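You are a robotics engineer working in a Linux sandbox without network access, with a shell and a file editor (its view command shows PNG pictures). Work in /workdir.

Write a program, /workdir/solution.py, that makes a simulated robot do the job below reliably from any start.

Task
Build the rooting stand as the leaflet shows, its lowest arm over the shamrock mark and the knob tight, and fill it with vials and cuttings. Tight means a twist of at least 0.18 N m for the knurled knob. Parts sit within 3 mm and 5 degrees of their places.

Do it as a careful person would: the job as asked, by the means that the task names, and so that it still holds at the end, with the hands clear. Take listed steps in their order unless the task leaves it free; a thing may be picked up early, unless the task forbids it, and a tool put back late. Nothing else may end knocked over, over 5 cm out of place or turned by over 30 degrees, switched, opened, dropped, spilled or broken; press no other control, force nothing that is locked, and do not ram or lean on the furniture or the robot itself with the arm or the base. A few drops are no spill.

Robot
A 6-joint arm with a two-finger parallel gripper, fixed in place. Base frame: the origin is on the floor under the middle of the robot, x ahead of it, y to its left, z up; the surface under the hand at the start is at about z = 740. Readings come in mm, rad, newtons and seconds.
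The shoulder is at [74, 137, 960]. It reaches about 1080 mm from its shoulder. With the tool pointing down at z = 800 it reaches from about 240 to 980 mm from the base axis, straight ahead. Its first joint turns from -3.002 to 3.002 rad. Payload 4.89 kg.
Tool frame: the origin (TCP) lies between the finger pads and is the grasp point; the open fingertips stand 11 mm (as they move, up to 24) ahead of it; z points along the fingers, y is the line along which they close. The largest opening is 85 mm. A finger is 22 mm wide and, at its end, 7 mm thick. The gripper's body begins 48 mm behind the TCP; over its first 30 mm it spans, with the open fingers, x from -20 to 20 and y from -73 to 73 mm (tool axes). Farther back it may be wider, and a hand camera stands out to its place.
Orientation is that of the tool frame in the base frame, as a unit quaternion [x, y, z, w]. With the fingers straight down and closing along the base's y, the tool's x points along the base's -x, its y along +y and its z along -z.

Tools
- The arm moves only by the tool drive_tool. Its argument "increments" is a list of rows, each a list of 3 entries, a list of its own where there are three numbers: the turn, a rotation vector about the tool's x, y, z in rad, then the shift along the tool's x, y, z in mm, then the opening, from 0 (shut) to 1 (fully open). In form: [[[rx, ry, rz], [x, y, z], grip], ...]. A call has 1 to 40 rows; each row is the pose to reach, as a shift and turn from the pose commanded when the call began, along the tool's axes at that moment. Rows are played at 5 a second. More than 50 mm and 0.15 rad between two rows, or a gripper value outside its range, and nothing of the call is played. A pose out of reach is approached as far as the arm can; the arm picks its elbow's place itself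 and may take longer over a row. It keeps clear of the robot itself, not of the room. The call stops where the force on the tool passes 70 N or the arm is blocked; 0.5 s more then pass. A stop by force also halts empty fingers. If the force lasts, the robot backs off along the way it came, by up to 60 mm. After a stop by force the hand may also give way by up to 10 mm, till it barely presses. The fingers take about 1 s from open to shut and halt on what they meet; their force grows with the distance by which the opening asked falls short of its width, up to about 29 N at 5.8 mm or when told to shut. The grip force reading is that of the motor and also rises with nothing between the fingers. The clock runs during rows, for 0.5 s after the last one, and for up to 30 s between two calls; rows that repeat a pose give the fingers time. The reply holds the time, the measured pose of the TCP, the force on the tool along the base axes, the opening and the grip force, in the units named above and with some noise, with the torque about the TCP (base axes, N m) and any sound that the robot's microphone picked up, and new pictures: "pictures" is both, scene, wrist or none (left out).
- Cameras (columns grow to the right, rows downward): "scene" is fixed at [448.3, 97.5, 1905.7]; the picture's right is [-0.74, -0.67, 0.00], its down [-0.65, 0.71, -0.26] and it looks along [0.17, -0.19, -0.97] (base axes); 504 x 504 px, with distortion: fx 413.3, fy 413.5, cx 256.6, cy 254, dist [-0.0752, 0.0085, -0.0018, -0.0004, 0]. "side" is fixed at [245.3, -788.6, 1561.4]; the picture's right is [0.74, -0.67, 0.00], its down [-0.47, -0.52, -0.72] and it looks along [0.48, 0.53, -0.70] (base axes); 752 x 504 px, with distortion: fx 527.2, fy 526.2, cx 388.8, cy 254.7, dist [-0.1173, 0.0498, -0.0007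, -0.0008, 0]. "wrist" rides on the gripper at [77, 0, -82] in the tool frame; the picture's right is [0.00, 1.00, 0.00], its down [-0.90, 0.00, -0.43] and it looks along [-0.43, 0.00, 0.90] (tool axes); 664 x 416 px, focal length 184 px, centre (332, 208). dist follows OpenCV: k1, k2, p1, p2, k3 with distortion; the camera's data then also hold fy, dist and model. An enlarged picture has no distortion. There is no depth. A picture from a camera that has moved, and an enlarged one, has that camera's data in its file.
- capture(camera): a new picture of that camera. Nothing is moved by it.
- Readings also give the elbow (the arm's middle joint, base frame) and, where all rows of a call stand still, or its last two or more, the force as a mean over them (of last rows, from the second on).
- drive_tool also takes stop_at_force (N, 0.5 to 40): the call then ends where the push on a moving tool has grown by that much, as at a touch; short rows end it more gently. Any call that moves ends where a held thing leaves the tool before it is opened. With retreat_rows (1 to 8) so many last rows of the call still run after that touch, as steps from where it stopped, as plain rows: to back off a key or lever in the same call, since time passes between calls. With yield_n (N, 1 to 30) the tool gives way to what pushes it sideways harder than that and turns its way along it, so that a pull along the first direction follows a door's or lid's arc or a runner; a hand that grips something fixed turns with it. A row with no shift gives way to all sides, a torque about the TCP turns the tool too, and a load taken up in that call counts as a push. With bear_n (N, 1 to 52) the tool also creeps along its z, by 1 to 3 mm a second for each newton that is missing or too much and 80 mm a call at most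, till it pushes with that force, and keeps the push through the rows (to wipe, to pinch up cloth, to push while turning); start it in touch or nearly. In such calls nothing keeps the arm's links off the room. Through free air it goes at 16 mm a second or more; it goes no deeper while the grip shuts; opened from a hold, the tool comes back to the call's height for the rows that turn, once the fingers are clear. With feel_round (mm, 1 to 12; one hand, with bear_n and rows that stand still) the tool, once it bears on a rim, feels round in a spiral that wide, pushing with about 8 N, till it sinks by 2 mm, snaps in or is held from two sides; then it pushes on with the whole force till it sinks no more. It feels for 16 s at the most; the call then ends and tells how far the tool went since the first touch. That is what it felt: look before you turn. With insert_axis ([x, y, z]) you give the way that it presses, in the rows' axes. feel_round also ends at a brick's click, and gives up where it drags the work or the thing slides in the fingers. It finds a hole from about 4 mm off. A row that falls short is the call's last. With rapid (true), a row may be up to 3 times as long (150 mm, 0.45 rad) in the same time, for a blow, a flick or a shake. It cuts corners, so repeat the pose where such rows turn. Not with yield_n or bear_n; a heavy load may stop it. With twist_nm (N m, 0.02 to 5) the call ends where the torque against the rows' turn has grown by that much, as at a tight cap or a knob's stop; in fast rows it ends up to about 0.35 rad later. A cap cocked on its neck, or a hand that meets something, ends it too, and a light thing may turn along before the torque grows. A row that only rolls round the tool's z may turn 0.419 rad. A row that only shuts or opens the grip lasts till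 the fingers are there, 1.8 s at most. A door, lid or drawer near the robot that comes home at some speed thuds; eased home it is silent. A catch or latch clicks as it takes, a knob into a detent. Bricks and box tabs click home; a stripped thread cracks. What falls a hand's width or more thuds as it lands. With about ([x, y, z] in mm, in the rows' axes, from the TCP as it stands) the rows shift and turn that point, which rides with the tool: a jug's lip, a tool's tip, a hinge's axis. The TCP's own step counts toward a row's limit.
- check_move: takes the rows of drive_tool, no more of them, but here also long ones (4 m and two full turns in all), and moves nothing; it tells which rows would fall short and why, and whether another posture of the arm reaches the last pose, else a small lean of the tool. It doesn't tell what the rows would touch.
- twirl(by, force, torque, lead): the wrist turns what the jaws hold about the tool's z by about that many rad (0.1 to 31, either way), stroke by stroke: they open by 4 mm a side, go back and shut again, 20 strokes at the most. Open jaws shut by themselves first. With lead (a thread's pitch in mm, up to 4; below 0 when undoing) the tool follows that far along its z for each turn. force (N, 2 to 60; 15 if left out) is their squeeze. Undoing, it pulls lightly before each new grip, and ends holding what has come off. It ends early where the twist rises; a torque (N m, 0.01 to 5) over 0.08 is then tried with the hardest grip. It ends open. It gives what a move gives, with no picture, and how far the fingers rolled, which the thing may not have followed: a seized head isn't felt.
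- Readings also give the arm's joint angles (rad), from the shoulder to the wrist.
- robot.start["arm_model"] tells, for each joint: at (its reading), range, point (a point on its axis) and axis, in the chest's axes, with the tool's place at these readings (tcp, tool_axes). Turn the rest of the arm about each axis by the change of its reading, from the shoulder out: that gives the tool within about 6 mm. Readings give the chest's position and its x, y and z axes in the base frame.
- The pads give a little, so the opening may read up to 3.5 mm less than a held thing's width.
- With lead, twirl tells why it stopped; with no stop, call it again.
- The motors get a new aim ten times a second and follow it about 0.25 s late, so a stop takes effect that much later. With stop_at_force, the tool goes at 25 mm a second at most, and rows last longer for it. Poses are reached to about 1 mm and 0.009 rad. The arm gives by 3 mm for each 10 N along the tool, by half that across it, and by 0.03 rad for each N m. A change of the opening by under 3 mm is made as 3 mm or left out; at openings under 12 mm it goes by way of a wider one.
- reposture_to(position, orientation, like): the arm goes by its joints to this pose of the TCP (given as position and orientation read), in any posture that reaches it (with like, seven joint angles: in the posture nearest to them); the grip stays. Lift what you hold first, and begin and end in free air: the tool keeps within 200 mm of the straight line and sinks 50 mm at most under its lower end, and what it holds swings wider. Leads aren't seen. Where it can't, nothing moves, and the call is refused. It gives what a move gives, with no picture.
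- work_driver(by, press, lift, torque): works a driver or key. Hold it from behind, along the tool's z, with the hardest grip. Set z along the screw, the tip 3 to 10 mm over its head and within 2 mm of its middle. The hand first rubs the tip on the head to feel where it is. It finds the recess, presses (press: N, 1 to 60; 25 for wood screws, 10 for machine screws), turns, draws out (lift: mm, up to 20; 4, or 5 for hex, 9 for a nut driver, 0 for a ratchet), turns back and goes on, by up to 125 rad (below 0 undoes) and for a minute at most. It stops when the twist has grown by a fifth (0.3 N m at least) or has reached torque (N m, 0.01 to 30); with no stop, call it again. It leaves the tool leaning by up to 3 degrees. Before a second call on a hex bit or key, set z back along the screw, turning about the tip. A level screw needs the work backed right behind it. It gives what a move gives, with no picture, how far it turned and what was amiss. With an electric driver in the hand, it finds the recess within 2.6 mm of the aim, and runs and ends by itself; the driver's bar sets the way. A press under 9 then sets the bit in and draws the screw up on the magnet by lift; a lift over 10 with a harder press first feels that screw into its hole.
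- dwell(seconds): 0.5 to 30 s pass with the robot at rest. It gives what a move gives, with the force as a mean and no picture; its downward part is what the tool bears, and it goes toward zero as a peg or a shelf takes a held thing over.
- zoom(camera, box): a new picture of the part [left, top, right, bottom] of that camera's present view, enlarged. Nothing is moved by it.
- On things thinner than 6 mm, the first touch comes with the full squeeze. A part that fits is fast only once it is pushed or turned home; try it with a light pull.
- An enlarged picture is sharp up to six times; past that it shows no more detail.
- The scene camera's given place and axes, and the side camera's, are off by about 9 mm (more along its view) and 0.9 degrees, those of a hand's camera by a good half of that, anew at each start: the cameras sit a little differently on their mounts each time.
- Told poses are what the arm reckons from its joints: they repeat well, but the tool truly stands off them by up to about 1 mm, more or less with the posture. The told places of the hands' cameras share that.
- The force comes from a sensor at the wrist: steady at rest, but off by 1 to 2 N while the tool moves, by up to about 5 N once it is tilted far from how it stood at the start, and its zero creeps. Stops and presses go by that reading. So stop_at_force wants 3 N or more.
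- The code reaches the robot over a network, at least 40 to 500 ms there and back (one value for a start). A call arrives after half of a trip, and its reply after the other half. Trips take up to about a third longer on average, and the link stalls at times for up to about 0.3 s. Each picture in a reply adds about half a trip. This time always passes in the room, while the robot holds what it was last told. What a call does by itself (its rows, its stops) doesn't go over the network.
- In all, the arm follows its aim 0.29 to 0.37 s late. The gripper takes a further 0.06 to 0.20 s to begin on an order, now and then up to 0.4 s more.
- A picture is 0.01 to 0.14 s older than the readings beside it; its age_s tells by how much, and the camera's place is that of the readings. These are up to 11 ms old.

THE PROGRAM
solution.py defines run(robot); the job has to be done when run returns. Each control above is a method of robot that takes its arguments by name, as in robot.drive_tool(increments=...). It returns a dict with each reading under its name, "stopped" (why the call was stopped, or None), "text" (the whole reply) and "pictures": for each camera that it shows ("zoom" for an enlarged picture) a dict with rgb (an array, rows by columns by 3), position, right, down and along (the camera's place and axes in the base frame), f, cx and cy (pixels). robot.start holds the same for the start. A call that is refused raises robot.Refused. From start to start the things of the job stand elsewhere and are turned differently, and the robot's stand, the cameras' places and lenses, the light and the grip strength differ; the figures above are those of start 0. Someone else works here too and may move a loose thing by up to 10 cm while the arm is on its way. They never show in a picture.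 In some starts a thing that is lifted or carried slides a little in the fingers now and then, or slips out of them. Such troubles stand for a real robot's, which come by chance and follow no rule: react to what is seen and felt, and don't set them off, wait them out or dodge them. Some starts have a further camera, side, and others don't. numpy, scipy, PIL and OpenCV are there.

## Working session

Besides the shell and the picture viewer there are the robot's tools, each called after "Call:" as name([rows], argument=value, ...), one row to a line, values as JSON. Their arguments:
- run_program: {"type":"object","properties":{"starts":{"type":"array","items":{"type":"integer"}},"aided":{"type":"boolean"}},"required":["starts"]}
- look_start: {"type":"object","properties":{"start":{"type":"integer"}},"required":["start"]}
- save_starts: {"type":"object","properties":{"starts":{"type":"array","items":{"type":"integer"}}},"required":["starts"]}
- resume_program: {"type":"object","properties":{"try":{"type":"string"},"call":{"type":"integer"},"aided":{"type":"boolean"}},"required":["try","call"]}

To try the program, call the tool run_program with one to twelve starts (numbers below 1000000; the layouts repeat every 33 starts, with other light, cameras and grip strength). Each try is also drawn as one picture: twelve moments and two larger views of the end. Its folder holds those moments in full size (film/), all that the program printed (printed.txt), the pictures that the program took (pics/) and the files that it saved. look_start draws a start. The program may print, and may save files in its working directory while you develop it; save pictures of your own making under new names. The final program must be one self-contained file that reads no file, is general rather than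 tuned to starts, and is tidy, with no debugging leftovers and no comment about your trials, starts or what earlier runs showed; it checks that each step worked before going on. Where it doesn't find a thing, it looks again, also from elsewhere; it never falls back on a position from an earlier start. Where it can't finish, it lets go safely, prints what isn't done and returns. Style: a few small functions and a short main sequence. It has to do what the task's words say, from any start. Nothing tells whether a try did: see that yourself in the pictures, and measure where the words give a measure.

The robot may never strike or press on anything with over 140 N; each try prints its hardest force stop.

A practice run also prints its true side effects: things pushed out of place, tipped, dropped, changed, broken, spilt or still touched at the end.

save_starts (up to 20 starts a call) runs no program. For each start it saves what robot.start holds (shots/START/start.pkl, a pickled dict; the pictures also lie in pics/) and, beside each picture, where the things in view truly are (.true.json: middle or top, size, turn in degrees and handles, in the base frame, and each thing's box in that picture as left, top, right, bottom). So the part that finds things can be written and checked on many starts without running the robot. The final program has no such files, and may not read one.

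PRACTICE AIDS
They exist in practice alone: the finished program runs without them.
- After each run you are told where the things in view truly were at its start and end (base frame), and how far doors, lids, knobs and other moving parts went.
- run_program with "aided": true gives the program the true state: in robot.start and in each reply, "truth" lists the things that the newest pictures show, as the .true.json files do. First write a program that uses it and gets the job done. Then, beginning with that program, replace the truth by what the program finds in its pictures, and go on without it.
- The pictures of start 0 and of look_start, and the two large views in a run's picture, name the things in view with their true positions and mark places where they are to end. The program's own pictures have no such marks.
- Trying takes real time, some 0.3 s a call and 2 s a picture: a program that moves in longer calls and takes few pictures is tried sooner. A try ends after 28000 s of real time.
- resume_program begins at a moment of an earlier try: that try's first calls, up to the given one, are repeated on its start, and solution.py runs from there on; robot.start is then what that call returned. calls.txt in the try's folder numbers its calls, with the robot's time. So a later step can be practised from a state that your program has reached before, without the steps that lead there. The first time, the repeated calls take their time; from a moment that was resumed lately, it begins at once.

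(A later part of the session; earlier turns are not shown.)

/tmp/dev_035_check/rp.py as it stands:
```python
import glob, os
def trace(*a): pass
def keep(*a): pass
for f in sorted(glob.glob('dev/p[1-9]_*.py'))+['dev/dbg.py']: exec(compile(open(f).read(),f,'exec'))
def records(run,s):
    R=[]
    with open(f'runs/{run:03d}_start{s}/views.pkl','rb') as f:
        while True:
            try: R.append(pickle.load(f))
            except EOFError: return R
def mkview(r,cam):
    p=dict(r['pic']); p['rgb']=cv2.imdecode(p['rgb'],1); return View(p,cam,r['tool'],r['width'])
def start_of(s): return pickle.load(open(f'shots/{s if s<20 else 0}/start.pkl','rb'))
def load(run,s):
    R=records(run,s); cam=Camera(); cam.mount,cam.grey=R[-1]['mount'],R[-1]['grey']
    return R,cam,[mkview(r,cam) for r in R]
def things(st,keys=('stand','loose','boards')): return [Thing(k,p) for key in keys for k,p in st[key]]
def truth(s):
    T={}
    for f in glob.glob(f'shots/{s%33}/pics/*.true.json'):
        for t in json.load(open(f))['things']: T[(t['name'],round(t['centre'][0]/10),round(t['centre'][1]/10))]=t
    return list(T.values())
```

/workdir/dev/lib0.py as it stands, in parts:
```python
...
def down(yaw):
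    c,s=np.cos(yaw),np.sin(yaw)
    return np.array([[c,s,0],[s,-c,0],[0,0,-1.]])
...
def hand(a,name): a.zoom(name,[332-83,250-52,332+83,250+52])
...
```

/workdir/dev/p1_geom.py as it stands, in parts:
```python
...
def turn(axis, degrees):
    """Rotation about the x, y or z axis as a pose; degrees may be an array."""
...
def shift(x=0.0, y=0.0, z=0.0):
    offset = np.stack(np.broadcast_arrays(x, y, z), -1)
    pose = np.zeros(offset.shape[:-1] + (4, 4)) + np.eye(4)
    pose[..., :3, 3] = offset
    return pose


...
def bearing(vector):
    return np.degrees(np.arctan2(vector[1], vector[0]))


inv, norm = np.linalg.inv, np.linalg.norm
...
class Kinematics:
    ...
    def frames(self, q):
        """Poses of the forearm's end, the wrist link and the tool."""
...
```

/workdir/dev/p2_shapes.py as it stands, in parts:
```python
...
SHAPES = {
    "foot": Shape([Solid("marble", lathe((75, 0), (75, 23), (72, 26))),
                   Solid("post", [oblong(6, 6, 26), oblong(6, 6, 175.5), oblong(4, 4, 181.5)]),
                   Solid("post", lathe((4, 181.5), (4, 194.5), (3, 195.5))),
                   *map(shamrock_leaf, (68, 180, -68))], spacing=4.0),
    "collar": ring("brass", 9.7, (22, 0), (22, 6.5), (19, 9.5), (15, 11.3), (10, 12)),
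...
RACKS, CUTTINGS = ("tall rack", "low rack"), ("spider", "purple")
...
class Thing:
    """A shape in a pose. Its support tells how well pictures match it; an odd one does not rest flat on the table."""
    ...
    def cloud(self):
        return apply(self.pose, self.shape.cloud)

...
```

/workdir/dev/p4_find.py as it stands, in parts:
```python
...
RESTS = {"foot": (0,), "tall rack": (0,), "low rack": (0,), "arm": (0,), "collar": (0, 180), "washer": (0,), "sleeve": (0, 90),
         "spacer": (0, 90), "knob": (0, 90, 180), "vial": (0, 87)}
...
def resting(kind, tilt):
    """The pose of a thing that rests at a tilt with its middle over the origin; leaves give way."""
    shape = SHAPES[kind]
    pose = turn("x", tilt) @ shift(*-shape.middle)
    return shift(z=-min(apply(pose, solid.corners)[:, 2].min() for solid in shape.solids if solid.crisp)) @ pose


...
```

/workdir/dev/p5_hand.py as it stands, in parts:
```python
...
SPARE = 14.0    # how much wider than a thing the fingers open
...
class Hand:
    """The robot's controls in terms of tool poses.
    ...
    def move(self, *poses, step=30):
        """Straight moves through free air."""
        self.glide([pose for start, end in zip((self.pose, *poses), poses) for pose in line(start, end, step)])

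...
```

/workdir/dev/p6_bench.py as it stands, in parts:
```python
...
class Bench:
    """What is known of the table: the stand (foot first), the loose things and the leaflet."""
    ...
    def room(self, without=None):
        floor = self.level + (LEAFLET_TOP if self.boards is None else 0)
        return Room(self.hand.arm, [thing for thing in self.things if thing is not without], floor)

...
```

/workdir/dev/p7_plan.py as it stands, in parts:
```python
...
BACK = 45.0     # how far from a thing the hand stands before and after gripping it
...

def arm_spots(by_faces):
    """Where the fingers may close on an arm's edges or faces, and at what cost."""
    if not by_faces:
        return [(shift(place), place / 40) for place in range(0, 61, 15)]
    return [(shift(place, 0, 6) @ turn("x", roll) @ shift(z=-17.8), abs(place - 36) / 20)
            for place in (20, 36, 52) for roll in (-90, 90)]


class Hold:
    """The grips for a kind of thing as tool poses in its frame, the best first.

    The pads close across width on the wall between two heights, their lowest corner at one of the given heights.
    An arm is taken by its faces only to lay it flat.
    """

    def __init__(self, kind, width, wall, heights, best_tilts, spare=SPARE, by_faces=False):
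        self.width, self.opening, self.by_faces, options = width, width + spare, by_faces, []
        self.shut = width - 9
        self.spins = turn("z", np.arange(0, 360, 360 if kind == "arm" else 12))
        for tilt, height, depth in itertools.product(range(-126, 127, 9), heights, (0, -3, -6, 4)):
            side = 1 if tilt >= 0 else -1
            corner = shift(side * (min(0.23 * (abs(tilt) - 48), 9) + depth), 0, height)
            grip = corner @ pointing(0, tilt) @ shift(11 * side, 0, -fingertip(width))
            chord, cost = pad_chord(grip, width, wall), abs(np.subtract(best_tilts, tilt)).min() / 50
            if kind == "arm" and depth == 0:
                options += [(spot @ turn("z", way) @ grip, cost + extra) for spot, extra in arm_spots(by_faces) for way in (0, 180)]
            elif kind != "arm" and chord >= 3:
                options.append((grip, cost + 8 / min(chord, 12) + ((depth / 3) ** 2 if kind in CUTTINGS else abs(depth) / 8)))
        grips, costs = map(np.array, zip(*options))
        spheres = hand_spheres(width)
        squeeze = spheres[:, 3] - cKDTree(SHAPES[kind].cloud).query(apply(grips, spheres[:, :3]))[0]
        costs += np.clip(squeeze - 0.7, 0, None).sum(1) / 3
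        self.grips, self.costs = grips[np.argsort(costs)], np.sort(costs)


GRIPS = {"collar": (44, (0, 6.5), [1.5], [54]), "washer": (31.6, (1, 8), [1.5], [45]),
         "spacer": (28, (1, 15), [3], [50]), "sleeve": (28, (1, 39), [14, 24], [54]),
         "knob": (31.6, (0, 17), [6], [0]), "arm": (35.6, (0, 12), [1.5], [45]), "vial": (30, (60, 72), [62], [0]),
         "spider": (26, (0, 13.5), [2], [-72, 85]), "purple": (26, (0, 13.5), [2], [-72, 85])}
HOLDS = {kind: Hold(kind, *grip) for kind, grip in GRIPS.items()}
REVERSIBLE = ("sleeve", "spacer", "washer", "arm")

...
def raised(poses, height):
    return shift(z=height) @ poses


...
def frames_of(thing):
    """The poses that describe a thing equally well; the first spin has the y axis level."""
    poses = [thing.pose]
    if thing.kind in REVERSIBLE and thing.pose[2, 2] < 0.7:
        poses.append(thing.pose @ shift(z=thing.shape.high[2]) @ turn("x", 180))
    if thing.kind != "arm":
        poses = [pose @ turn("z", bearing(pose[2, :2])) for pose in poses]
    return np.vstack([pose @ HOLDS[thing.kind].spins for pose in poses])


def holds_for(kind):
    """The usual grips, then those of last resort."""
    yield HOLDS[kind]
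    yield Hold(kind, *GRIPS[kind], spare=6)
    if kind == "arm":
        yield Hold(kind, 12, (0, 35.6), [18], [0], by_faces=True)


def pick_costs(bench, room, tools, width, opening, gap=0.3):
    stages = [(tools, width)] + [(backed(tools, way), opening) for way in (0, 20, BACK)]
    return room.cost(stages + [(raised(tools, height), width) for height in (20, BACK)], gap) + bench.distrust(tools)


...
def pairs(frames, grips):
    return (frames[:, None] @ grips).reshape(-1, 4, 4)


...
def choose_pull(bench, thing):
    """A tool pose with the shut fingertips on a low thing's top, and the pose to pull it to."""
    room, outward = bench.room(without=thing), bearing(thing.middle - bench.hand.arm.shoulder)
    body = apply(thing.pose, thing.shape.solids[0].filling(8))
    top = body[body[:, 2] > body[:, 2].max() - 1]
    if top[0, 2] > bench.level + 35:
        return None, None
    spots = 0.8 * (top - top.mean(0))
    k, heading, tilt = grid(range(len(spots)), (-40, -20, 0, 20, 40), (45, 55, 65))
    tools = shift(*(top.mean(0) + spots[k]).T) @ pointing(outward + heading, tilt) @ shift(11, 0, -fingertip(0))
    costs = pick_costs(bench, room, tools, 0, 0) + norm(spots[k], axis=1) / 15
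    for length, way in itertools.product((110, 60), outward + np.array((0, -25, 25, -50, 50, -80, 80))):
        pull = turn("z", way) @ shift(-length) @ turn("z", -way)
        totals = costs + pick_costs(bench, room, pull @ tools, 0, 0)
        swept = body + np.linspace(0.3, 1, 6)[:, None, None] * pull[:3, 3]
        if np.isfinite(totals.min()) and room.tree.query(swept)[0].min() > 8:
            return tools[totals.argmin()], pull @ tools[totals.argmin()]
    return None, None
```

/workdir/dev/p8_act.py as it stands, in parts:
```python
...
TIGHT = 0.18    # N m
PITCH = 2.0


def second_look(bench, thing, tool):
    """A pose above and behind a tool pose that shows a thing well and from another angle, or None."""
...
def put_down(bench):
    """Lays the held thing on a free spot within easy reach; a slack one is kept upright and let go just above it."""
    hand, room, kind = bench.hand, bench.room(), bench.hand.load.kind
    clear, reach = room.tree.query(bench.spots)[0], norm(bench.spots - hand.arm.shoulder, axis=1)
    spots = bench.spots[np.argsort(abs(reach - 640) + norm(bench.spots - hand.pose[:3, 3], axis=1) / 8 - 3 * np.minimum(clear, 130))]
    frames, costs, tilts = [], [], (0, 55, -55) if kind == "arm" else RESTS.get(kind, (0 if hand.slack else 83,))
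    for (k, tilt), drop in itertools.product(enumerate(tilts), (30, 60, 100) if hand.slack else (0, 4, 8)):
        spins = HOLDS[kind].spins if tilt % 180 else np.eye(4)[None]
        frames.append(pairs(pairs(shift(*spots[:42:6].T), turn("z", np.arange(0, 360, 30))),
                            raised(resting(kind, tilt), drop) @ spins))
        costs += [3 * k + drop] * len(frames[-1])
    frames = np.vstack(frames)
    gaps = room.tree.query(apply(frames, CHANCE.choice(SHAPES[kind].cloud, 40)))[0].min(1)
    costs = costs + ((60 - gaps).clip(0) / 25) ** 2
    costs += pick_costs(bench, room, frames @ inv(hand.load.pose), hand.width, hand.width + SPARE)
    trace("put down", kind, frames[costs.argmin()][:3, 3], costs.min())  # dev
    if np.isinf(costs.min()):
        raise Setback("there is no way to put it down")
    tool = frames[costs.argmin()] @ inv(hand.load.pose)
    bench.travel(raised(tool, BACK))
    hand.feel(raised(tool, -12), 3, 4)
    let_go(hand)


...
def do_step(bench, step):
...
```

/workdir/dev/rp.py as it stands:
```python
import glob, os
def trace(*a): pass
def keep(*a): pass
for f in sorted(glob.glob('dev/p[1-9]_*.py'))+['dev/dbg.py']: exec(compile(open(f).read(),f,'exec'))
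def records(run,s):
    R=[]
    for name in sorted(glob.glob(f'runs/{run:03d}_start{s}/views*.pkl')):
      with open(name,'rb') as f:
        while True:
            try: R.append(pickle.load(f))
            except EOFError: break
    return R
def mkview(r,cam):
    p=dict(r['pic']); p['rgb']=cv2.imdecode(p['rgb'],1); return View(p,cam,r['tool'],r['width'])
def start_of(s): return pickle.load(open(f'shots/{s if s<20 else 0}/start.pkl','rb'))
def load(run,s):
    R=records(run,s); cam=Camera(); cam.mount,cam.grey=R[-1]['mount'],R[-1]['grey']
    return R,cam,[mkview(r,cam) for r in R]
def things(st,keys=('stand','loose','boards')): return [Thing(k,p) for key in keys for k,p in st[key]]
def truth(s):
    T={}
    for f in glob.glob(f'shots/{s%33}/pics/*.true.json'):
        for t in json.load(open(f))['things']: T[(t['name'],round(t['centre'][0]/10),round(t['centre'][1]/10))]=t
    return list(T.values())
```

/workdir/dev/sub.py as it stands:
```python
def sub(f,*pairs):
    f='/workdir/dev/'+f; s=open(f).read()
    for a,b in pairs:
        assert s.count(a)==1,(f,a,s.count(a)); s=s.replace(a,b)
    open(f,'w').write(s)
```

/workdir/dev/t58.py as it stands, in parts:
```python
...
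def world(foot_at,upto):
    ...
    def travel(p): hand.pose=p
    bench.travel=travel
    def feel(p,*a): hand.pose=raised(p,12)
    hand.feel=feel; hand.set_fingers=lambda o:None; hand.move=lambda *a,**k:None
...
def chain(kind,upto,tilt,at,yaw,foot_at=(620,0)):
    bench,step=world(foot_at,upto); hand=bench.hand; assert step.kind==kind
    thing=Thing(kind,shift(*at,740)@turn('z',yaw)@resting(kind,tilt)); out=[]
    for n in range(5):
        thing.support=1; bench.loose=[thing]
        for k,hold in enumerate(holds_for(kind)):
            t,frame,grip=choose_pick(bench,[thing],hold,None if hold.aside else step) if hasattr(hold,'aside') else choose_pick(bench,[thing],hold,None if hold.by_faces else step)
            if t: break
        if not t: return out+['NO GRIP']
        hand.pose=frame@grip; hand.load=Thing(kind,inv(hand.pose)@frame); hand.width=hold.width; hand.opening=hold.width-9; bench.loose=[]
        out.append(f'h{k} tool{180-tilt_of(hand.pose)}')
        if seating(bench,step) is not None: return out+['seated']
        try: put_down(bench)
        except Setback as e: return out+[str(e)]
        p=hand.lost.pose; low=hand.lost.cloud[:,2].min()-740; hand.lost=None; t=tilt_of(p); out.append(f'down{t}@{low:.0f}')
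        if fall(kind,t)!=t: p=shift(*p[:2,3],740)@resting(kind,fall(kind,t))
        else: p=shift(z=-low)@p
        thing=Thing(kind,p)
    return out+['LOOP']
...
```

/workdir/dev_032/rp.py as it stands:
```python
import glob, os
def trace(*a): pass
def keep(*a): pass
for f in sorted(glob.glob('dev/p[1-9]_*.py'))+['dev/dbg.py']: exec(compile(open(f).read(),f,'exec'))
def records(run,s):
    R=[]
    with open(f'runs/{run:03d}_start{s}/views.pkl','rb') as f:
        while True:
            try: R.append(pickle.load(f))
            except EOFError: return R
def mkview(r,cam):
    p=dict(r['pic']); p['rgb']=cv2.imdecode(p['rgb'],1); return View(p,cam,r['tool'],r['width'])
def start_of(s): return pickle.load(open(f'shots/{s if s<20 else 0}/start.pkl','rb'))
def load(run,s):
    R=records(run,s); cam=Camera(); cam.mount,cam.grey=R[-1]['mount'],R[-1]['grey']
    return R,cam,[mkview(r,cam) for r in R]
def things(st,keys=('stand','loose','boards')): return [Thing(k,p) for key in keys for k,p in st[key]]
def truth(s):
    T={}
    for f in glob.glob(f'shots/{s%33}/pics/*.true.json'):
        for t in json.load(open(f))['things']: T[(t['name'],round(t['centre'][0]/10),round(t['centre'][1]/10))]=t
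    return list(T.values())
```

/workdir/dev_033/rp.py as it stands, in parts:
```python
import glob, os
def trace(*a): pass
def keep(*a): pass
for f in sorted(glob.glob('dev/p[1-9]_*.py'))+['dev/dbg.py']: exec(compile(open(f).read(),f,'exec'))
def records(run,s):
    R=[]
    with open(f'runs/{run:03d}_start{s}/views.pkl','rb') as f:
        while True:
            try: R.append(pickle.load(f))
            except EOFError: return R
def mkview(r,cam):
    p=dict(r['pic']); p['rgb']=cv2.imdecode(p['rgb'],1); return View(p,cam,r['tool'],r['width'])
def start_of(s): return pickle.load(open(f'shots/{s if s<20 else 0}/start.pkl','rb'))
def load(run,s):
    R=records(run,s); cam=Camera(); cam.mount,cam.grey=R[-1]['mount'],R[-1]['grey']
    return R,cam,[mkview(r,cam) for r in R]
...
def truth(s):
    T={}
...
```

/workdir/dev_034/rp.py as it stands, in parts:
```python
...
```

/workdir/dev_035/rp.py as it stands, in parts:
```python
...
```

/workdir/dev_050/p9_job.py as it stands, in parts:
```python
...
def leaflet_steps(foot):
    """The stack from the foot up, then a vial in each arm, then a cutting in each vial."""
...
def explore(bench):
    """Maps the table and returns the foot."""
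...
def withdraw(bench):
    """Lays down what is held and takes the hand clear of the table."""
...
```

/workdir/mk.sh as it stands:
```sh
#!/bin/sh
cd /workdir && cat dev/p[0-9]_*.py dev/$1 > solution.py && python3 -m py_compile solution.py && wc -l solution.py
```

```bash
cd /workdir && python3 - <<'E'
exec(open('dev/sub.py').read())
sub('p7_plan.py',('''    An arm is taken by its faces only to lay it flat.
    """

    def __init__(self, kind, width, wall, heights, best_tilts, spare=SPARE, by_faces=False):
        self.width, self.opening, self.by_faces, options = width, width + spare, by_faces, []
        self.shut = width - 9
''','''    Righting grips serve only to lay a fallen thing anew: an arm on its edge, or anything else that is upside down.
    """

    def __init__(self, kind, width, wall, heights, best_tilts, spare=SPARE, righting=False):
        self.width, self.opening, self.shut, self.righting, options = width, width + spare, width - 9, righting, []
'''),('''                options += [(spot @ turn("z", way) @ grip, cost + extra) for spot, extra in arm_spots(by_faces) for way in (0, 180)]
            elif kind != "arm" and chord >= 3:
                options.append((grip, cost + 8 / min(chord, 12) + ((depth / 3) ** 2 if kind in CUTTINGS else abs(depth) / 8)))
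''','''                options += [(spot @ turn("z", way) @ grip, cost + extra) for spot, extra in arm_spots(righting) for way in (0, 180)]
            elif kind != "arm" and chord >= 3:
                cost += 8 / min(chord, 12) + ((depth / 3) ** 2 if kind in CUTTINGS else abs(depth) / 8)
                options.append((upside_down(kind) @ grip if righting else grip, cost))
'''),('''def arm_spots(by_faces):''','''def upside_down(kind):
    return shift(z=SHAPES[kind].high[2]) @ turn("x", 180)


def arm_spots(by_faces):'''),
('''        poses.append(thing.pose @ shift(z=thing.shape.high[2]) @ turn("x", 180))
''','''        poses.append(thing.pose @ upside_down(thing.kind))
'''),
('''HOLDS = {kind: Hold(kind, *grip) for kind, grip in GRIPS.items()}
''','''RIGHTING_GRIPS = {"collar": (44, (5.5, 12), [3], [72]), "knob": (31.6, (6, 23), [7], [54]),
                  "arm": (12, (0, 35.6), [18], [0]), "vial": (30, (0, 12), [2], [54])}
HOLDS = {kind: Hold(kind, *grip) for kind, grip in GRIPS.items()}
'''),
('''    if kind == "arm":
        yield Hold(kind, 12, (0, 35.6), [18], [0], by_faces=True)
''','''    if kind in RIGHTING_GRIPS:
        yield Hold(kind, *RIGHTING_GRIPS[kind], righting=True)
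'''),
('''        if np.isfinite(totals.min()) and room.tree.query(swept)[0].min() > 8:
''','''        was_out, is_out = (norm((bench.spots - thing.middle - move)[:, :2], axis=1).min() for move in (0, pull[:3, 3]))
        if np.isfinite(totals.min()) and room.tree.query(swept)[0].min() > 8 and is_out < max(was_out, 30):
'''))
sub('p8_act.py',('None if hold.by_faces else step','None if hold.righting else step'),
('''PITCH = 2.0
''','''PITCH = 2.0
# The tilts at which things are let go on the table, the best first; from a slant they settle upright.
LAYS = {**RESTS, "arm": (0, 55, -55), "collar": (0, 55, 68, 90, 180), "spider": (83,), "purple": (83,)}
'''),
('''    frames, costs, tilts = [], [], (0, 55, -55) if kind == "arm" else RESTS.get(kind, (0 if hand.slack else 83,))
    for (k, tilt), drop in itertools.product(enumerate(tilts), (30, 60, 100) if hand.slack else (0, 4, 8)):
''','''    frames, costs, (tilts, drops) = [], [], ((0,), (30, 60, 100)) if hand.slack else (LAYS[kind], (0, 4, 8))
    for (k, tilt), drop in itertools.product(enumerate(tilts), drops):
'''))
E
sed -i "s/None if hold.aside else step) if hasattr(hold,'aside') else choose_pick(bench,\[thing\],hold,None if hold.by_faces else step)/None if hold.righting else step)/" dev/t58.py; python3 dev/t58.py collar knob vial | grep " 180 "
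```

```text
collar 180 (600, 250) ['h2 tool54', 'down90@0', 'h0 tool36', 'seated'] 2
collar 180 (440, 200) ['h2 tool54', 'down90@0', 'h0 tool36', 'seated'] 2
collar 180 (850, -200) ['h2 tool54', 'down90@0', 'h0 tool36', 'seated'] 2
knob 180 (600, 250) ['h2 tool54', 'down90@0', 'h0 tool45', 'down0@0', 'h0 tool0', 'seated'] 8
knob 180 (440, 200) ['h2 tool54', 'down90@0', 'h0 tool45', 'down0@0', 'h0 tool0', 'seated'] 8
knob 180 (850, -200) ['h2 tool54', 'down90@0', 'h0 tool45', 'down0@0', 'h0 tool0', 'seated'] 8
vial 180 (600, 250) ['h2 tool54', 'down87@4', 'h0 tool27', 'seated'] 6
vial 180 (440, 200) ['h2 tool54', 'down87@4', 'h0 tool42', 'seated'] 6
vial 180 (850, -200) ['h2 tool54', 'down87@4', 'h0 tool42', 'seated'] 5
```

```bash
cd /workdir && sed -i 's/"collar": (44, (5.5, 12), \[3\], \[72\])/"collar": (44, (5.5, 12), [3], [-36])/' dev/p7_plan.py && cat > dev/t59.py <<'E'
exec(open('dev/t58.py').read().split("if __name__")[0])
def trace(*a):
    if a[0] in('choice','put down'): print('   ',*a)
for at,yaw in (((600,250),0),((440,200),60),((850,-200),120),((700,-300),0),((380,-250),0)):
    print(chain('collar',0,180,at,yaw))
E
python3 dev/t59.py
```

```text
    choice collar [600. 250. 746.] cost 1.3167620275565055 grip 1.28 place 0.0 tilt 144 at [  7.  -0. -15.]
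    put down collar [485.2 373.  762. ] 9.073775223209294
    choice collar [480. 370. 762.] cost 2.895267244301097 grip 2.4615384615384617 place 0.24394937304637598 tilt 54 at [-10.   0.  23.]
['h2 tool36', 'down90@0', 'h0 tool38', 'seated']
    choice collar [440. 200. 746.] cost 1.3167620275565057 grip 1.28 place 0.0 tilt 144 at [  7.  -0. -15.]
    put down collar [576. 310. 762.] 9.073775223209294
    choice collar [570. 310. 762.] cost 2.7055953460569615 grip 2.4615384615384617 place 0.24394937304637598 tilt 54 at [-10.   0.  23.]
['h2 tool36', 'down90@0', 'h0 tool36', 'seated']
    choice collar [ 850. -200.  746.] cost 1.3167620275565055 grip 1.28 place 0.0 tilt 144 at [  7.  -0. -15.]
    put down collar [ 575.2 -203.   762. ] 9.073775223209294
    choice collar [ 570. -200.  762.] cost 3.0628734644027373 grip 2.4615384615384617 place 0.24394937304637598 tilt 54 at [-10.   0.  23.]
['h2 tool36', 'down90@0', 'h0 tool38', 'seated']
    choice collar [ 700. -300.  746.] cost 1.3167620275565055 grip 1.28 place 0.0 tilt 144 at [  7.  -0. -15.]
    put down collar [ 594.8 -263.   762. ] 9.073775223209294
    choice collar [ 600. -260.  762.] cost 2.7054878345848374 grip 2.4615384615384617 place 0.24394937304637598 tilt 54 at [-10.   0.  23.]
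['h2 tool36', 'down90@0', 'h0 tool36', 'seated']
    choice collar [ 380. -250.  746.] cost 1.3167620275565095 grip 1.28 place 0.0 tilt 144 at [  7.  -0. -15.]
    put down collar [ 564.8 -323.   762. ] 9.073775223209294
    choice collar [ 570. -320.  762.] cost 2.7054878345848374 grip 2.4615384615384617 place 0.24394937304637598 tilt 54 at [-10.   0.  23.]
['h2 tool36', 'down90@0', 'h0 tool36', 'seated']
```

```bash
cd /workdir && cat > dev/t59.py <<'E'
exec(open('dev/t58.py').read().split("if __name__")[0])
bench,step=world((620,0),0); hand=bench.hand; room=bench.room()
hold=list(holds_for('collar'))[2]
thing=Thing('collar',shift(600,250,740)@resting('collar',180))
for g,c in list(zip(hold.grips,hold.costs))[:200]:
    t=round(bearing([-g[2,2],g[2,0]]))
    pc=pick_costs(bench,room,pairs(frames_of(thing),g[None]),44,58).min()
    if not np.isfinite(pc): continue
    out=[]
    for tilt in (45,55,62,68):
      for drop in (0,4,8):
        fr=pairs(pairs(shift(600,250,740)[None],turn('z',np.arange(0,360,30))),raised(resting('collar',tilt),drop)@hold.spins)
        out.append(pick_costs(bench,room,fr@g,44,58).min())
    print(t,g[:3,3].round(),round(c,1),round(pc,1),np.array(out))
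E
python3 dev/t59.py
```

```text
144 [  7.  -0. -15.] 1.3 0.0 [inf inf inf inf inf inf inf inf inf inf inf inf]
135 [  8.  -0. -14.] 1.4 0.2 [inf inf inf inf inf inf inf inf inf inf inf inf]
153 [  5.  -0. -16.] 1.5 0.0 [inf inf inf inf inf inf inf inf inf inf inf inf]
162 [  3.  -0. -15.] 1.6 0.1 [inf inf inf inf inf inf inf inf inf inf inf inf]
171 [  2.  -0. -14.] 1.8 0.1 [inf inf inf inf inf inf inf inf inf inf inf inf]
144 [  3.  -0. -15.] 1.9 0.0 [inf inf inf inf inf inf inf inf inf inf inf inf]
153 [  1.  -0. -16.] 1.9 0.0 [inf inf inf inf inf inf inf inf inf inf inf inf]
180 [ -0.  -0. -13.] 2.0 0.3 [inf inf inf inf inf inf inf inf inf inf inf inf]
162 [ -1.  -0. -15.] 2.1 0.1 [inf inf inf inf inf inf inf inf inf inf inf inf]
-171 [ -2.  -0. -14.] 2.1 0.1 [inf inf inf inf inf inf inf inf inf inf inf inf]
171 [  5.  -0. -14.] 2.1 0.1 [inf inf inf inf inf inf inf inf inf inf inf inf]
162 [  6.  -0. -15.] 2.3 0.1 [inf inf inf inf inf inf inf inf inf inf inf inf]
171 [ -2.  -0. -14.] 2.3 0.1 [inf inf inf inf inf inf inf inf inf inf inf inf]
180 [ -3.  -0. -13.] 2.3 0.3 [inf inf inf inf inf inf inf inf inf inf inf inf]
153 [  8.  -0. -16.] 2.3 0.0 [inf inf inf inf inf inf inf inf inf inf inf inf]
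-162 [ -3.  -0. -15.] 2.4 0.1 [inf inf inf inf inf inf inf inf inf inf inf inf]
144 [ 10.  -0. -15.] 2.4 0.0 [inf inf inf inf inf inf inf inf inf inf inf inf]
135 [ 11.  -0. -14.] 2.4 0.2 [inf inf inf inf inf inf inf inf inf inf inf inf]
180 [  4.  -0. -13.] 2.5 0.3 [inf inf inf inf inf inf inf inf inf inf inf inf]
135 [  4.  -0. -14.] 2.5 0.2 [inf inf inf inf inf inf inf inf inf inf inf inf]
-171 [ -5.  -0. -14.] 2.5 0.1 [inf inf inf inf inf inf inf inf inf inf inf inf]
171 [  8.  -0. -14.] 2.6 0.1 [inf inf inf inf inf inf inf inf inf inf inf inf]
-153 [ -5.  -0. -16.] 2.6 0.0 [inf inf inf inf inf inf inf inf inf inf inf inf]
-171 [  2.  -0. -14.] 2.6 0.1 [inf inf inf inf inf inf inf inf inf inf inf inf]
180 [ -6.  -0. -13.] 2.7 0.3 [inf inf inf inf inf inf inf inf inf inf inf inf]
-144 [ -7.  -0. -15.] 2.7 0.0 [inf inf inf inf inf inf inf inf inf inf inf inf]
-162 [  1.  -0. -15.] 2.8 0.1 [inf inf inf inf inf inf inf inf inf inf inf inf]
-135 [ -8.  -0. -14.] 2.9 0.0 [inf inf inf inf inf inf inf inf inf inf inf inf]
-171 [ -8.  -0. -14.] 2.9 0.1 [inf inf inf inf inf inf inf inf inf inf inf inf]
-162 [ -6.  -0. -15.] 3.0 0.1 [inf inf inf inf inf inf inf inf inf inf inf inf]
-153 [ -1.  -0. -16.] 3.0 0.0 [inf inf inf inf inf inf inf inf inf inf inf inf]
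162 [  9.  -0. -15.] 3.0 0.1 [inf inf inf inf inf inf inf inf inf inf inf inf]
-126 [-10.  -0. -13.] 3.0 0.2 [inf inf inf inf inf inf inf inf inf inf inf inf]
-144 [ -3.  -0. -15.] 3.3 0.0 [inf inf inf inf inf inf inf inf inf inf inf inf]
-153 [ -8.  -0. -16.] 3.4 0.0 [inf inf inf inf inf inf inf inf inf inf inf inf]
-126 [-13.  -0. -13.] 3.7 0.2 [inf inf inf inf inf inf inf inf inf inf inf inf]
-162 [ -9.  -0. -15.] 3.7 0.1 [inf inf inf inf inf inf inf inf inf inf inf inf]
-144 [-10.  -0. -15.] 3.8 0.0 [inf inf inf inf inf inf inf inf inf inf inf inf]
-135 [-11.  -0. -14.] 3.9 0.0 [inf inf inf inf inf inf inf inf inf inf inf inf]
-135 [ -4.  -0. -14.] 3.9 0.0 [inf inf inf inf inf inf inf inf inf inf inf inf]
-126 [ -6.  -0. -13.] 4.2 0.2 [inf inf inf inf inf inf inf inf inf inf inf inf]
```

```bash
cd /workdir && cat > dev/t59.py <<'E'
exec(open('dev/t58.py').read().split("if __name__")[0])
bench,step=world((620,0),0); hand=bench.hand; room=bench.room()
hold=list(holds_for('collar'))[2]
thing=Thing('collar',shift(600,250,740)@resting('collar',180))
for g,c in list(zip(hold.grips,hold.costs))[:3]:
    t=round(bearing([-g[2,2],g[2,0]]))
    for tilt in (55,62,68):
      out=[]
      for drop in (0,8,12,16,20,25,30,40):
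        fr=pairs(pairs(shift(600,250,740)[None],turn('z',np.arange(0,360,30))),raised(resting('collar',tilt),drop)@hold.spins)
        out.append(pick_costs(bench,room,fr@g,44,58).min())
      print(t,tilt,np.array(out))
E
python3 dev/t59.py; sed -n 1,200p runs/060_start134/calls.txt | awk '$2>120 && $2<160'; cat dev/main_resume.py dev/resume_head.py dev/resume_tail.py | head -60
```

```text
144 55 [inf inf inf inf inf inf inf inf]
144 62 [inf inf inf inf inf inf inf 1.4]
144 68 [inf inf inf inf inf inf 0.9 0.1]
135 55 [inf inf inf inf inf inf inf 1.1]
135 62 [inf inf inf inf inf 0.9 0.4 0.1]
135 68 [inf inf 0.9 0.5 0.3 0.1 0.  0. ]
153 55 [inf inf inf inf inf inf inf inf]
153 62 [inf inf inf inf inf inf inf inf]
153 68 [inf inf inf inf inf inf inf inf]
49 120.7 s drive_tool
50 122.2 s drive_tool
51 125.0 s drive_tool
52 125.3 s zoom
53 128.2 s drive_tool
54 134.3 s drive_tool
55 134.6 s zoom
56 138.2 s drive_tool
57 138.4 s zoom
58 142.8 s drive_tool
59 143.1 s zoom
60 147.5 s drive_tool
61 147.7 s zoom
62 158.8 s drive_tool
63 159.2 s zoom


def run(robot):
    global _BENCH
    import glob, json, os
    run_, s, done = json.load(open('/workdir/dev/resume.json'))
    R = []
    with open(f'/workdir/runs/{run_:03d}_start{s}/views.pkl', 'rb') as f:
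        while True:
            try: R.append(pickle.load(f))
            except EOFError: break
    first = pickle.load(open(f'/workdir/shots/{s}/start.pkl', 'rb'))
    class Proxy:
        start = {**first, **{k: v for k, v in robot.start.items() if k in ('position', 'orientation', 'width', 'force', 'finger_force')}}
        def __getattr__(self, k): return getattr(robot, k)
    bench = _BENCH = Bench(Hand(Proxy())); hand = bench.hand; st = R[-1]['state']
    hand.camera.mount, hand.camera.grey = R[-1]['mount'], R[-1]['grey']; bench.level = st['level']
    bench.stand, bench.loose, bench.boards = ([Thing(k, p) for k, p in st[key]] for key in ('stand', 'loose', 'boards'))
    for t in bench.things: t.support = .8
    g = np.stack(grid(np.arange(-250, 251, 30), np.arange(-250, 251, 30), [0]), -1); bench.spots = g + bench.centre
    bench.stand = bench.stand[:1]; steps = leaflet_steps(bench.stand[0])
    for step in steps[:done]:
        step.thing = Thing(step.kind, step.target); bench.stand.append(step.thing)
    hand.opening = hand.width; hand.move(backed(hand.pose), step=10)
    try:
        for step in steps[done:]:
            do_step(bench, step)
        print("done")
    except Unfinished as reason:
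        print("Not finished:", reason)
    bench.round_views(bench.stand[0].middle + 40 * UP, 330, 160)


def run(robot):
    global _BENCH
    import glob, json, os
    run_, s, done = json.load(open('/workdir/dev/resume.json'))
    R = []
    with open(f'/workdir/runs/{run_:03d}_start{s}/views.pkl', 'rb') as f:
        while True:
            try: R.append(pickle.load(f))
            except EOFError: break
    first = pickle.load(open(f'/workdir/shots/{s}/start.pkl', 'rb'))
    class Proxy:
        start = {**first, **{k: v for k, v in robot.start.items() if k in ('position', 'orientation', 'width', 'force', 'finger_force')}}
        def __getattr__(self, k): return getattr(robot, k)
    bench = _BENCH = Bench(Hand(Proxy())); hand = bench.hand; st = R[-1]['state']
    hand.camera.mount, hand.camera.grey = R[-1]['mount'], R[-1]['grey']; bench.level = st['level']
    bench.stand, bench.loose, bench.boards = ([Thing(k, p) for k, p in st[key]] for key in ('stand', 'loose', 'boards'))
    for t in bench.things: t.support = .8
    g = np.stack(grid(np.arange(-250, 251, 30), np.arange(-250, 251, 30), [0]), -1); bench.spots = g + bench.centre
    bench.stand = bench.stand[:1]; steps = leaflet_steps(bench.stand[0])
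    for step in steps[:done]:
        step.thing = Thing(step.kind, step.target); bench.stand.append(step.thing)
    hand.opening = hand.width; hand.move(backed(hand.pose), step=10)


def resumed(robot, s, done):
    global _BENCH
    first = pickle.load(open(f'/workdir/shots/{s}/start.pkl', 'rb'))
```

```bash
cd /workdir && python3 - <<'E'
exec(open('dev/sub.py').read())
sub('p7_plan.py',('[3], [-36])','[3], [-45])'))
sub('p8_act.py',('"collar": (0, 55, 68, 90, 180)','"collar": (0, 66, 90, 180)'),
('((0,), (30, 60, 100)) if hand.slack else (LAYS[kind], (0, 4, 8))','((0,), (20, 50, 90)) if hand.slack else (LAYS[kind], (0, 4, 8, 18))'),
('costs += [3 * k + drop] * len(frames[-1])','costs += [24 * k + drop] * len(frames[-1])'),
('''    tool = frames[costs.argmin()] @ inv(hand.load.pose)
    bench.travel(raised(tool, BACK))
    hand.feel(raised(tool, -12), 3, 4)
''','''    laid = Thing(kind, frames[costs.argmin()])
    tool, drop = laid.pose @ inv(hand.load.pose), laid.cloud[:, 2].min() - bench.level
    bench.travel(raised(tool, BACK))
    hand.feel(raised(tool, np.clip(drop - 12, -12, 0)), 3, 4)
'''))
E
sed -i 's/def feel(p,\*a): hand.pose=raised(p,12)/def feel(p,*a): hand.pose=p/' dev/t58.py; python3 dev/t58.py collar knob vial | grep " 180 \|knob 90"; cat dev/resume_tail.py dev/resume.json; tail -25 dev/main_dangle.py
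```

```text
collar 180 (600, 250) ['h2 tool45', 'down66@18', 'h0 tool54', 'seated'] 2
collar 180 (440, 200) ['h2 tool45', 'down66@18', 'h0 tool54', 'seated'] 2
collar 180 (850, -200) ['h2 tool45', 'down66@18', 'h0 tool54', 'seated'] 3
knob 90 (600, 250) ['h0 tool27', 'down90@-12', 'h0 tool45', 'down0@-12', 'h0 tool0', 'seated'] 8
knob 90 (440, 200) ['h0 tool36', 'down0@18', 'h0 tool0', 'seated'] 4
knob 90 (850, -200) ['h0 tool18', 'down90@-12', 'h0 tool45', 'down0@-12', 'h0 tool0', 'seated'] 9
knob 180 (600, 250) ['h2 tool54', 'down90@-12', 'h0 tool45', 'down0@-12', 'h0 tool0', 'seated'] 9
knob 180 (440, 200) ['h2 tool54', 'down90@-12', 'h0 tool36', 'down0@18', 'h0 tool0', 'seated'] 9
knob 180 (850, -200) ['h2 tool54', 'down90@-12', 'h0 tool45', 'down0@-12', 'h0 tool0', 'seated'] 10
vial 180 (600, 250) ['h2 tool54', 'down87@-4', 'h0 tool27', 'seated'] 7
vial 180 (440, 200) ['h2 tool54', 'down87@-4', 'h0 tool42', 'seated'] 6
vial 180 (850, -200) ['h2 tool54', 'down87@-4', 'h0 tool42', 'seated'] 6


def resumed(robot, s, done):
    global _BENCH
    first = pickle.load(open(f'/workdir/shots/{s}/start.pkl', 'rb'))
    class Proxy:
        start = {**first, **{k: v for k, v in robot.start.items() if k in ('position', 'orientation', 'width', 'force', 'finger_force')}}
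        def __getattr__(self, k): return getattr(robot, k)
    bench = _BENCH = Bench(Hand(Proxy())); steps = []
    plain = bench.map
    def first_map(*a):
        steps.extend(leaflet_steps(bench.stand[0]))
        for step in steps[:done]:
            step.thing = Thing(step.kind, step.target); bench.stand.append(step.thing)
        bench.map = plain; plain(*a)
    bench.map = first_map
    bench.hand.move(raised(bench.hand.pose, 100))
    explore(bench)
    return bench, steps
[13,7,11]
    with open('/workdir/runs/053_start106/views2.pkl', 'rb') as f:
        while True:
            try: R.append(pickle.load(f))
            except EOFError: break
    r = [r for r in R if r['n'] == 144][0]; st = r['state']
    first = pickle.load(open('/workdir/shots/106/start.pkl', 'rb'))
    class Proxy:
        start = {**first, **{k: v for k, v in robot.start.items() if k in ('position', 'orientation', 'width', 'force', 'finger_force')}}
        def __getattr__(self, k): return getattr(robot, k)
    bench = _BENCH = Bench(Hand(Proxy())); hand = bench.hand
    hand.camera.mount, hand.camera.grey = r['mount'], r['grey']; bench.level = st['level']
    bench.stand, bench.loose, bench.boards = ([Thing(k, p) for k, p in st[key]] for key in ('stand', 'loose', 'boards'))
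    for t in bench.things: t.support = .8
    first_things = [Thing(k, p) for k, p in pickle.load(open('/workdir/dev/first106.pkl', 'rb'))]
    for t in first_things: t.support = .8
    keep_loose, bench.loose = bench.loose, first_things
    bench.spots = bench.inner_spots(); bench.loose = keep_loose
    steps = leaflet_steps(bench.stand[0])
    for step, thing in zip(steps[:18], bench.stand[1:]):
        step.thing = thing
    hand.load, hand.opening = Thing(*r['load']), 24.7
    steps[18].tries = 2
    do_step(bench, steps[18])
    review(bench, steps)
    withdraw(bench)
```

Call:
save_starts(starts=[134])

```text
shots/134: start.pkl, pics/000_scene.true.json, pics/000_wrist.true.json, pics/000_side.true.json
```

```bash
cd /workdir && cat > dev/main_flip.py <<'E'


def run(robot):
    global _BENCH
    first = pickle.load(open('/workdir/shots/134/start.pkl', 'rb'))
    class Proxy:
        start = {**first, **{k: v for k, v in robot.start.items() if k in ('position', 'orientation', 'width', 'force', 'finger_force')}}
        def __getattr__(self, k): return getattr(robot, k)
    bench = _BENCH = Bench(Hand(Proxy()))
    bench.hand.move(raised(bench.hand.pose, 100))
    steps = leaflet_steps(explore(bench))
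    for step in steps[:2]:
        do_step(bench, step)
    withdraw(bench)
E
./mk.sh main_flip.py
```

```text
1733 solution.py
```

Call:
resume_program(try="060_start134", call=54)

```text
start 134: the program ran to its end; ended at 409 s after 118 calls; force stops 0; side effects: none; picture: runs/062_start134/film.png
truly, at the start (base frame, mm): marble foot middle [428.0, 19.0, 838.0], turned 81.0 degrees; foot collar middle [459.0, 218.0, 746.0], turned 21.0 degrees; long sleeve middle [778.0, 168.0, 760.0], turned 93.0 degrees; oak arm middle [547.0, 422.0, 746.0], turned -91.0 degrees; spacer ring middle [694.0, 108.0, 748.0], turned 58.0 degrees; oak arm middle [612.0, 450.0, 746.0], turned -87.0 degrees; spacer ring middle [639.0, 193.0, 748.0], turned 4.0 degrees; oak arm middle [447.0, 370.0, 746.0], turned 113.0 degrees; spacer ring middle [808.0, 444.0, 748.0], turned -91.0 degrees; oak arm middle [723.0, 329.0, 746.0], turned 64.0 degrees; top washer middle [639.0, 143.0, 744.0], turned 178.0 degrees; blue vial middle [737.0, -438.0, 776.0], turned -9.0 degrees; spider plantlet middle [864.0, -446.0, 753.0], turned 113.0 degrees; blue vial middle [441.0, -396.0, 776.0], turned 66.0 degrees; purple cutting middle [533.0, 70.0, 753.0], turned 41.0 degrees; blue vial middle [734.0, -60.0, 776.0], turned 130.0 degrees
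truly, at the end (base frame, mm): marble foot middle [428.0, 19.0, 838.0], turned 81.0 degrees; foot collar middle [428.0, 19.0, 772.0], turned -1.0 degrees; long sleeve middle [428.0, 19.0, 798.0], turned 124.0 degrees; oak arm middle [547.0, 422.0, 746.0], turned -91.0 degrees; spacer ring middle [694.0, 108.0, 748.0], turned 58.0 degrees; oak arm middle [612.0, 450.0, 746.0], turned -87.0 degrees; spacer ring middle [639.0, 193.0, 748.0], turned 4.0 degrees; oak arm middle [447.0, 370.0, 746.0], turned 113.0 degrees; spacer ring middle [808.0, 444.0, 748.0], turned -91.0 degrees; oak arm middle [723.0, 329.0, 746.0], turned 64.0 degrees; top washer middle [639.0, 143.0, 744.0], turned 178.0 degrees; blue vial middle [737.0, -438.0, 776.0], turned -9.0 degrees; spider plantlet middle [864.0, -446.0, 753.0], turned 113.0 degrees; blue vial middle [441.0, -396.0, 776.0], turned 66.0 degrees; purple cutting middle [533.0, 70.0, 753.0], turned 41.0 degrees; blue vial middle [734.0, -60.0, 776.0], turned 130.0 degrees
0 collar it did not go home
0 collar it slipped out
```

```bash
cd /workdir && sed -n '/STEP 0 collar 0/,$p' runs/062_start134/trace.txt | grep -v "  play" | cut -c1-200; python3 - <<'E'
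exec(open('dev/rp.py').read())
R=records(62,134)
for r in R[20:]:
    c=[p for k,p in r['state']['loose'] if k=='collar']
    print(r['n'], [round(p[2,2],2) for p in c], r['load'] and (r['load'][0], round((r['tool']@r['load'][1])[2,2],2)))
E
```

```text
 140 STEP 0 collar 0
 140 choice collar [440.0, 201.0, 747.0] cost 3.00 grip 2.46 place 0.24 tilt 54 at [-10.0, 0.0, 23.0]
 153 view 20
 153 homing 0.56 True [-1.45, -0.89, 0.0] []
 154 view 21
 154 homing 0.55 True [-2.1, -2.59, 0.06] []
 161 view 22
 161 load 0.92 0.92 [1.17, 0.3, -4.19] [-0.04, 0.2, -0.07]
 165 view 23
 168 view 24
 168 stand 0.62 [1.01, 0.01, -0.02] -0.07
 168 load 0.93 0.93 [0.33, 0.2, -0.53] [0.0, 0.19, -0.0]
 181 slid [0.02, -0.26, 4.45] [-0.2, 0.4, 1.5]
 183 slid [-0.18, -0.26, 4.55] [-1.2, 0.5, 1.1]
 186 slid [-0.18, -0.46, 4.35] [-0.4, -0.1, 1.0]
 188 slid [-0.08, -0.46, 4.55] [-0.4, -0.5, 1.5]
 191 slid [-0.08, -0.56, 4.25] [-0.2, -0.1, 0.9]
 194 slid [0.02, -0.46, 4.45] [-0.9, 0.1, 1.3]
 197 slid [0.12, -0.66, 4.15] [-0.3, 0.1, 0.5]
 205 SETBACK it did not go home
 205 STEP 0 collar 1
 209 view 25
 212 view 26
 212 stand 0.63 [-0.16, -0.3, -0.06] -0.04
 212 load 0.92 0.92 [0.31, -0.01, -0.15] [0.01, 0.16, 0.01]
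 223 slid [0.08, -0.39, 4.62] [-0.2, 1.2, 1.0]
 225 slid [0.18, -0.29, 4.22] [-0.4, 0.2, 1.2]
 227 slid [-0.02, -0.19, 4.72] [0.3, 0.6, 0.4]
 230 slid [0.08, -0.19, 4.42] [0.0, 0.6, 1.0]
 232 slid [0.28, -0.19, 4.32] [0.9, 0.3, 0.7]
 235 slid [0.28, -0.19, 4.42] [0.5, 0.4, 1.4]
 238 slid [0.78, 0.21, 4.22] [1.1, -0.1, 1.1]
 245 SETBACK it slipped out
 245 STEP 0 collar 2
 246 view 27
 246 seated collar 1 0.90 [-0.18, -0.15, 2.28] [0.3, 0.02, -0.12]
 246 STEP 1 sleeve 0
 247 choice sleeve [778.0, 168.0, 761.0] cost 0.78 grip 0.67 place 0.11 tilt 54 at [-11.0, 0.0, 47.0]
 250 view 28
 250 homing 0.78 True [-0.61, -1.64, -0.01] []
 252 view 29
 252 homing 0.74 True [-0.06, -0.61, -0.04] []
 259 view 30
 259 load 0.61 0.61 [0.35, 0.15, -0.01] [-0.01, 0.11, -0.01]
 263 view 31
 266 view 32
 266 stand 0.67 [-0.79, 0.15, -0.01] -0.01
 266 load 0.73 0.73 [-0.17, 0.51, 0.31] [0.08, 0.19, 0.12]
 278 slid [0.21, 0.18, -0.02] [0.0, 0.3, 1.3]
 281 view 33
 281 seated sleeve 1 0.54 [-1.33, 0.38, -0.54] [0.69, 2.43, -0.02]
20 [np.float64(1.0)] None
21 [np.float64(1.0)] None
22 [] ('collar', np.float64(1.0))
23 [] ('collar', np.float64(1.0))
24 [] ('collar', np.float64(1.0))
25 [] ('collar', np.float64(1.0))
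26 [] ('collar', np.float64(1.0))
27 [] None
28 [] None
29 [] None
30 [] ('sleeve', np.float64(1.0))
31 [] ('sleeve', np.float64(1.0))
32 [] ('sleeve', np.float64(1.0))
33 [] None
```

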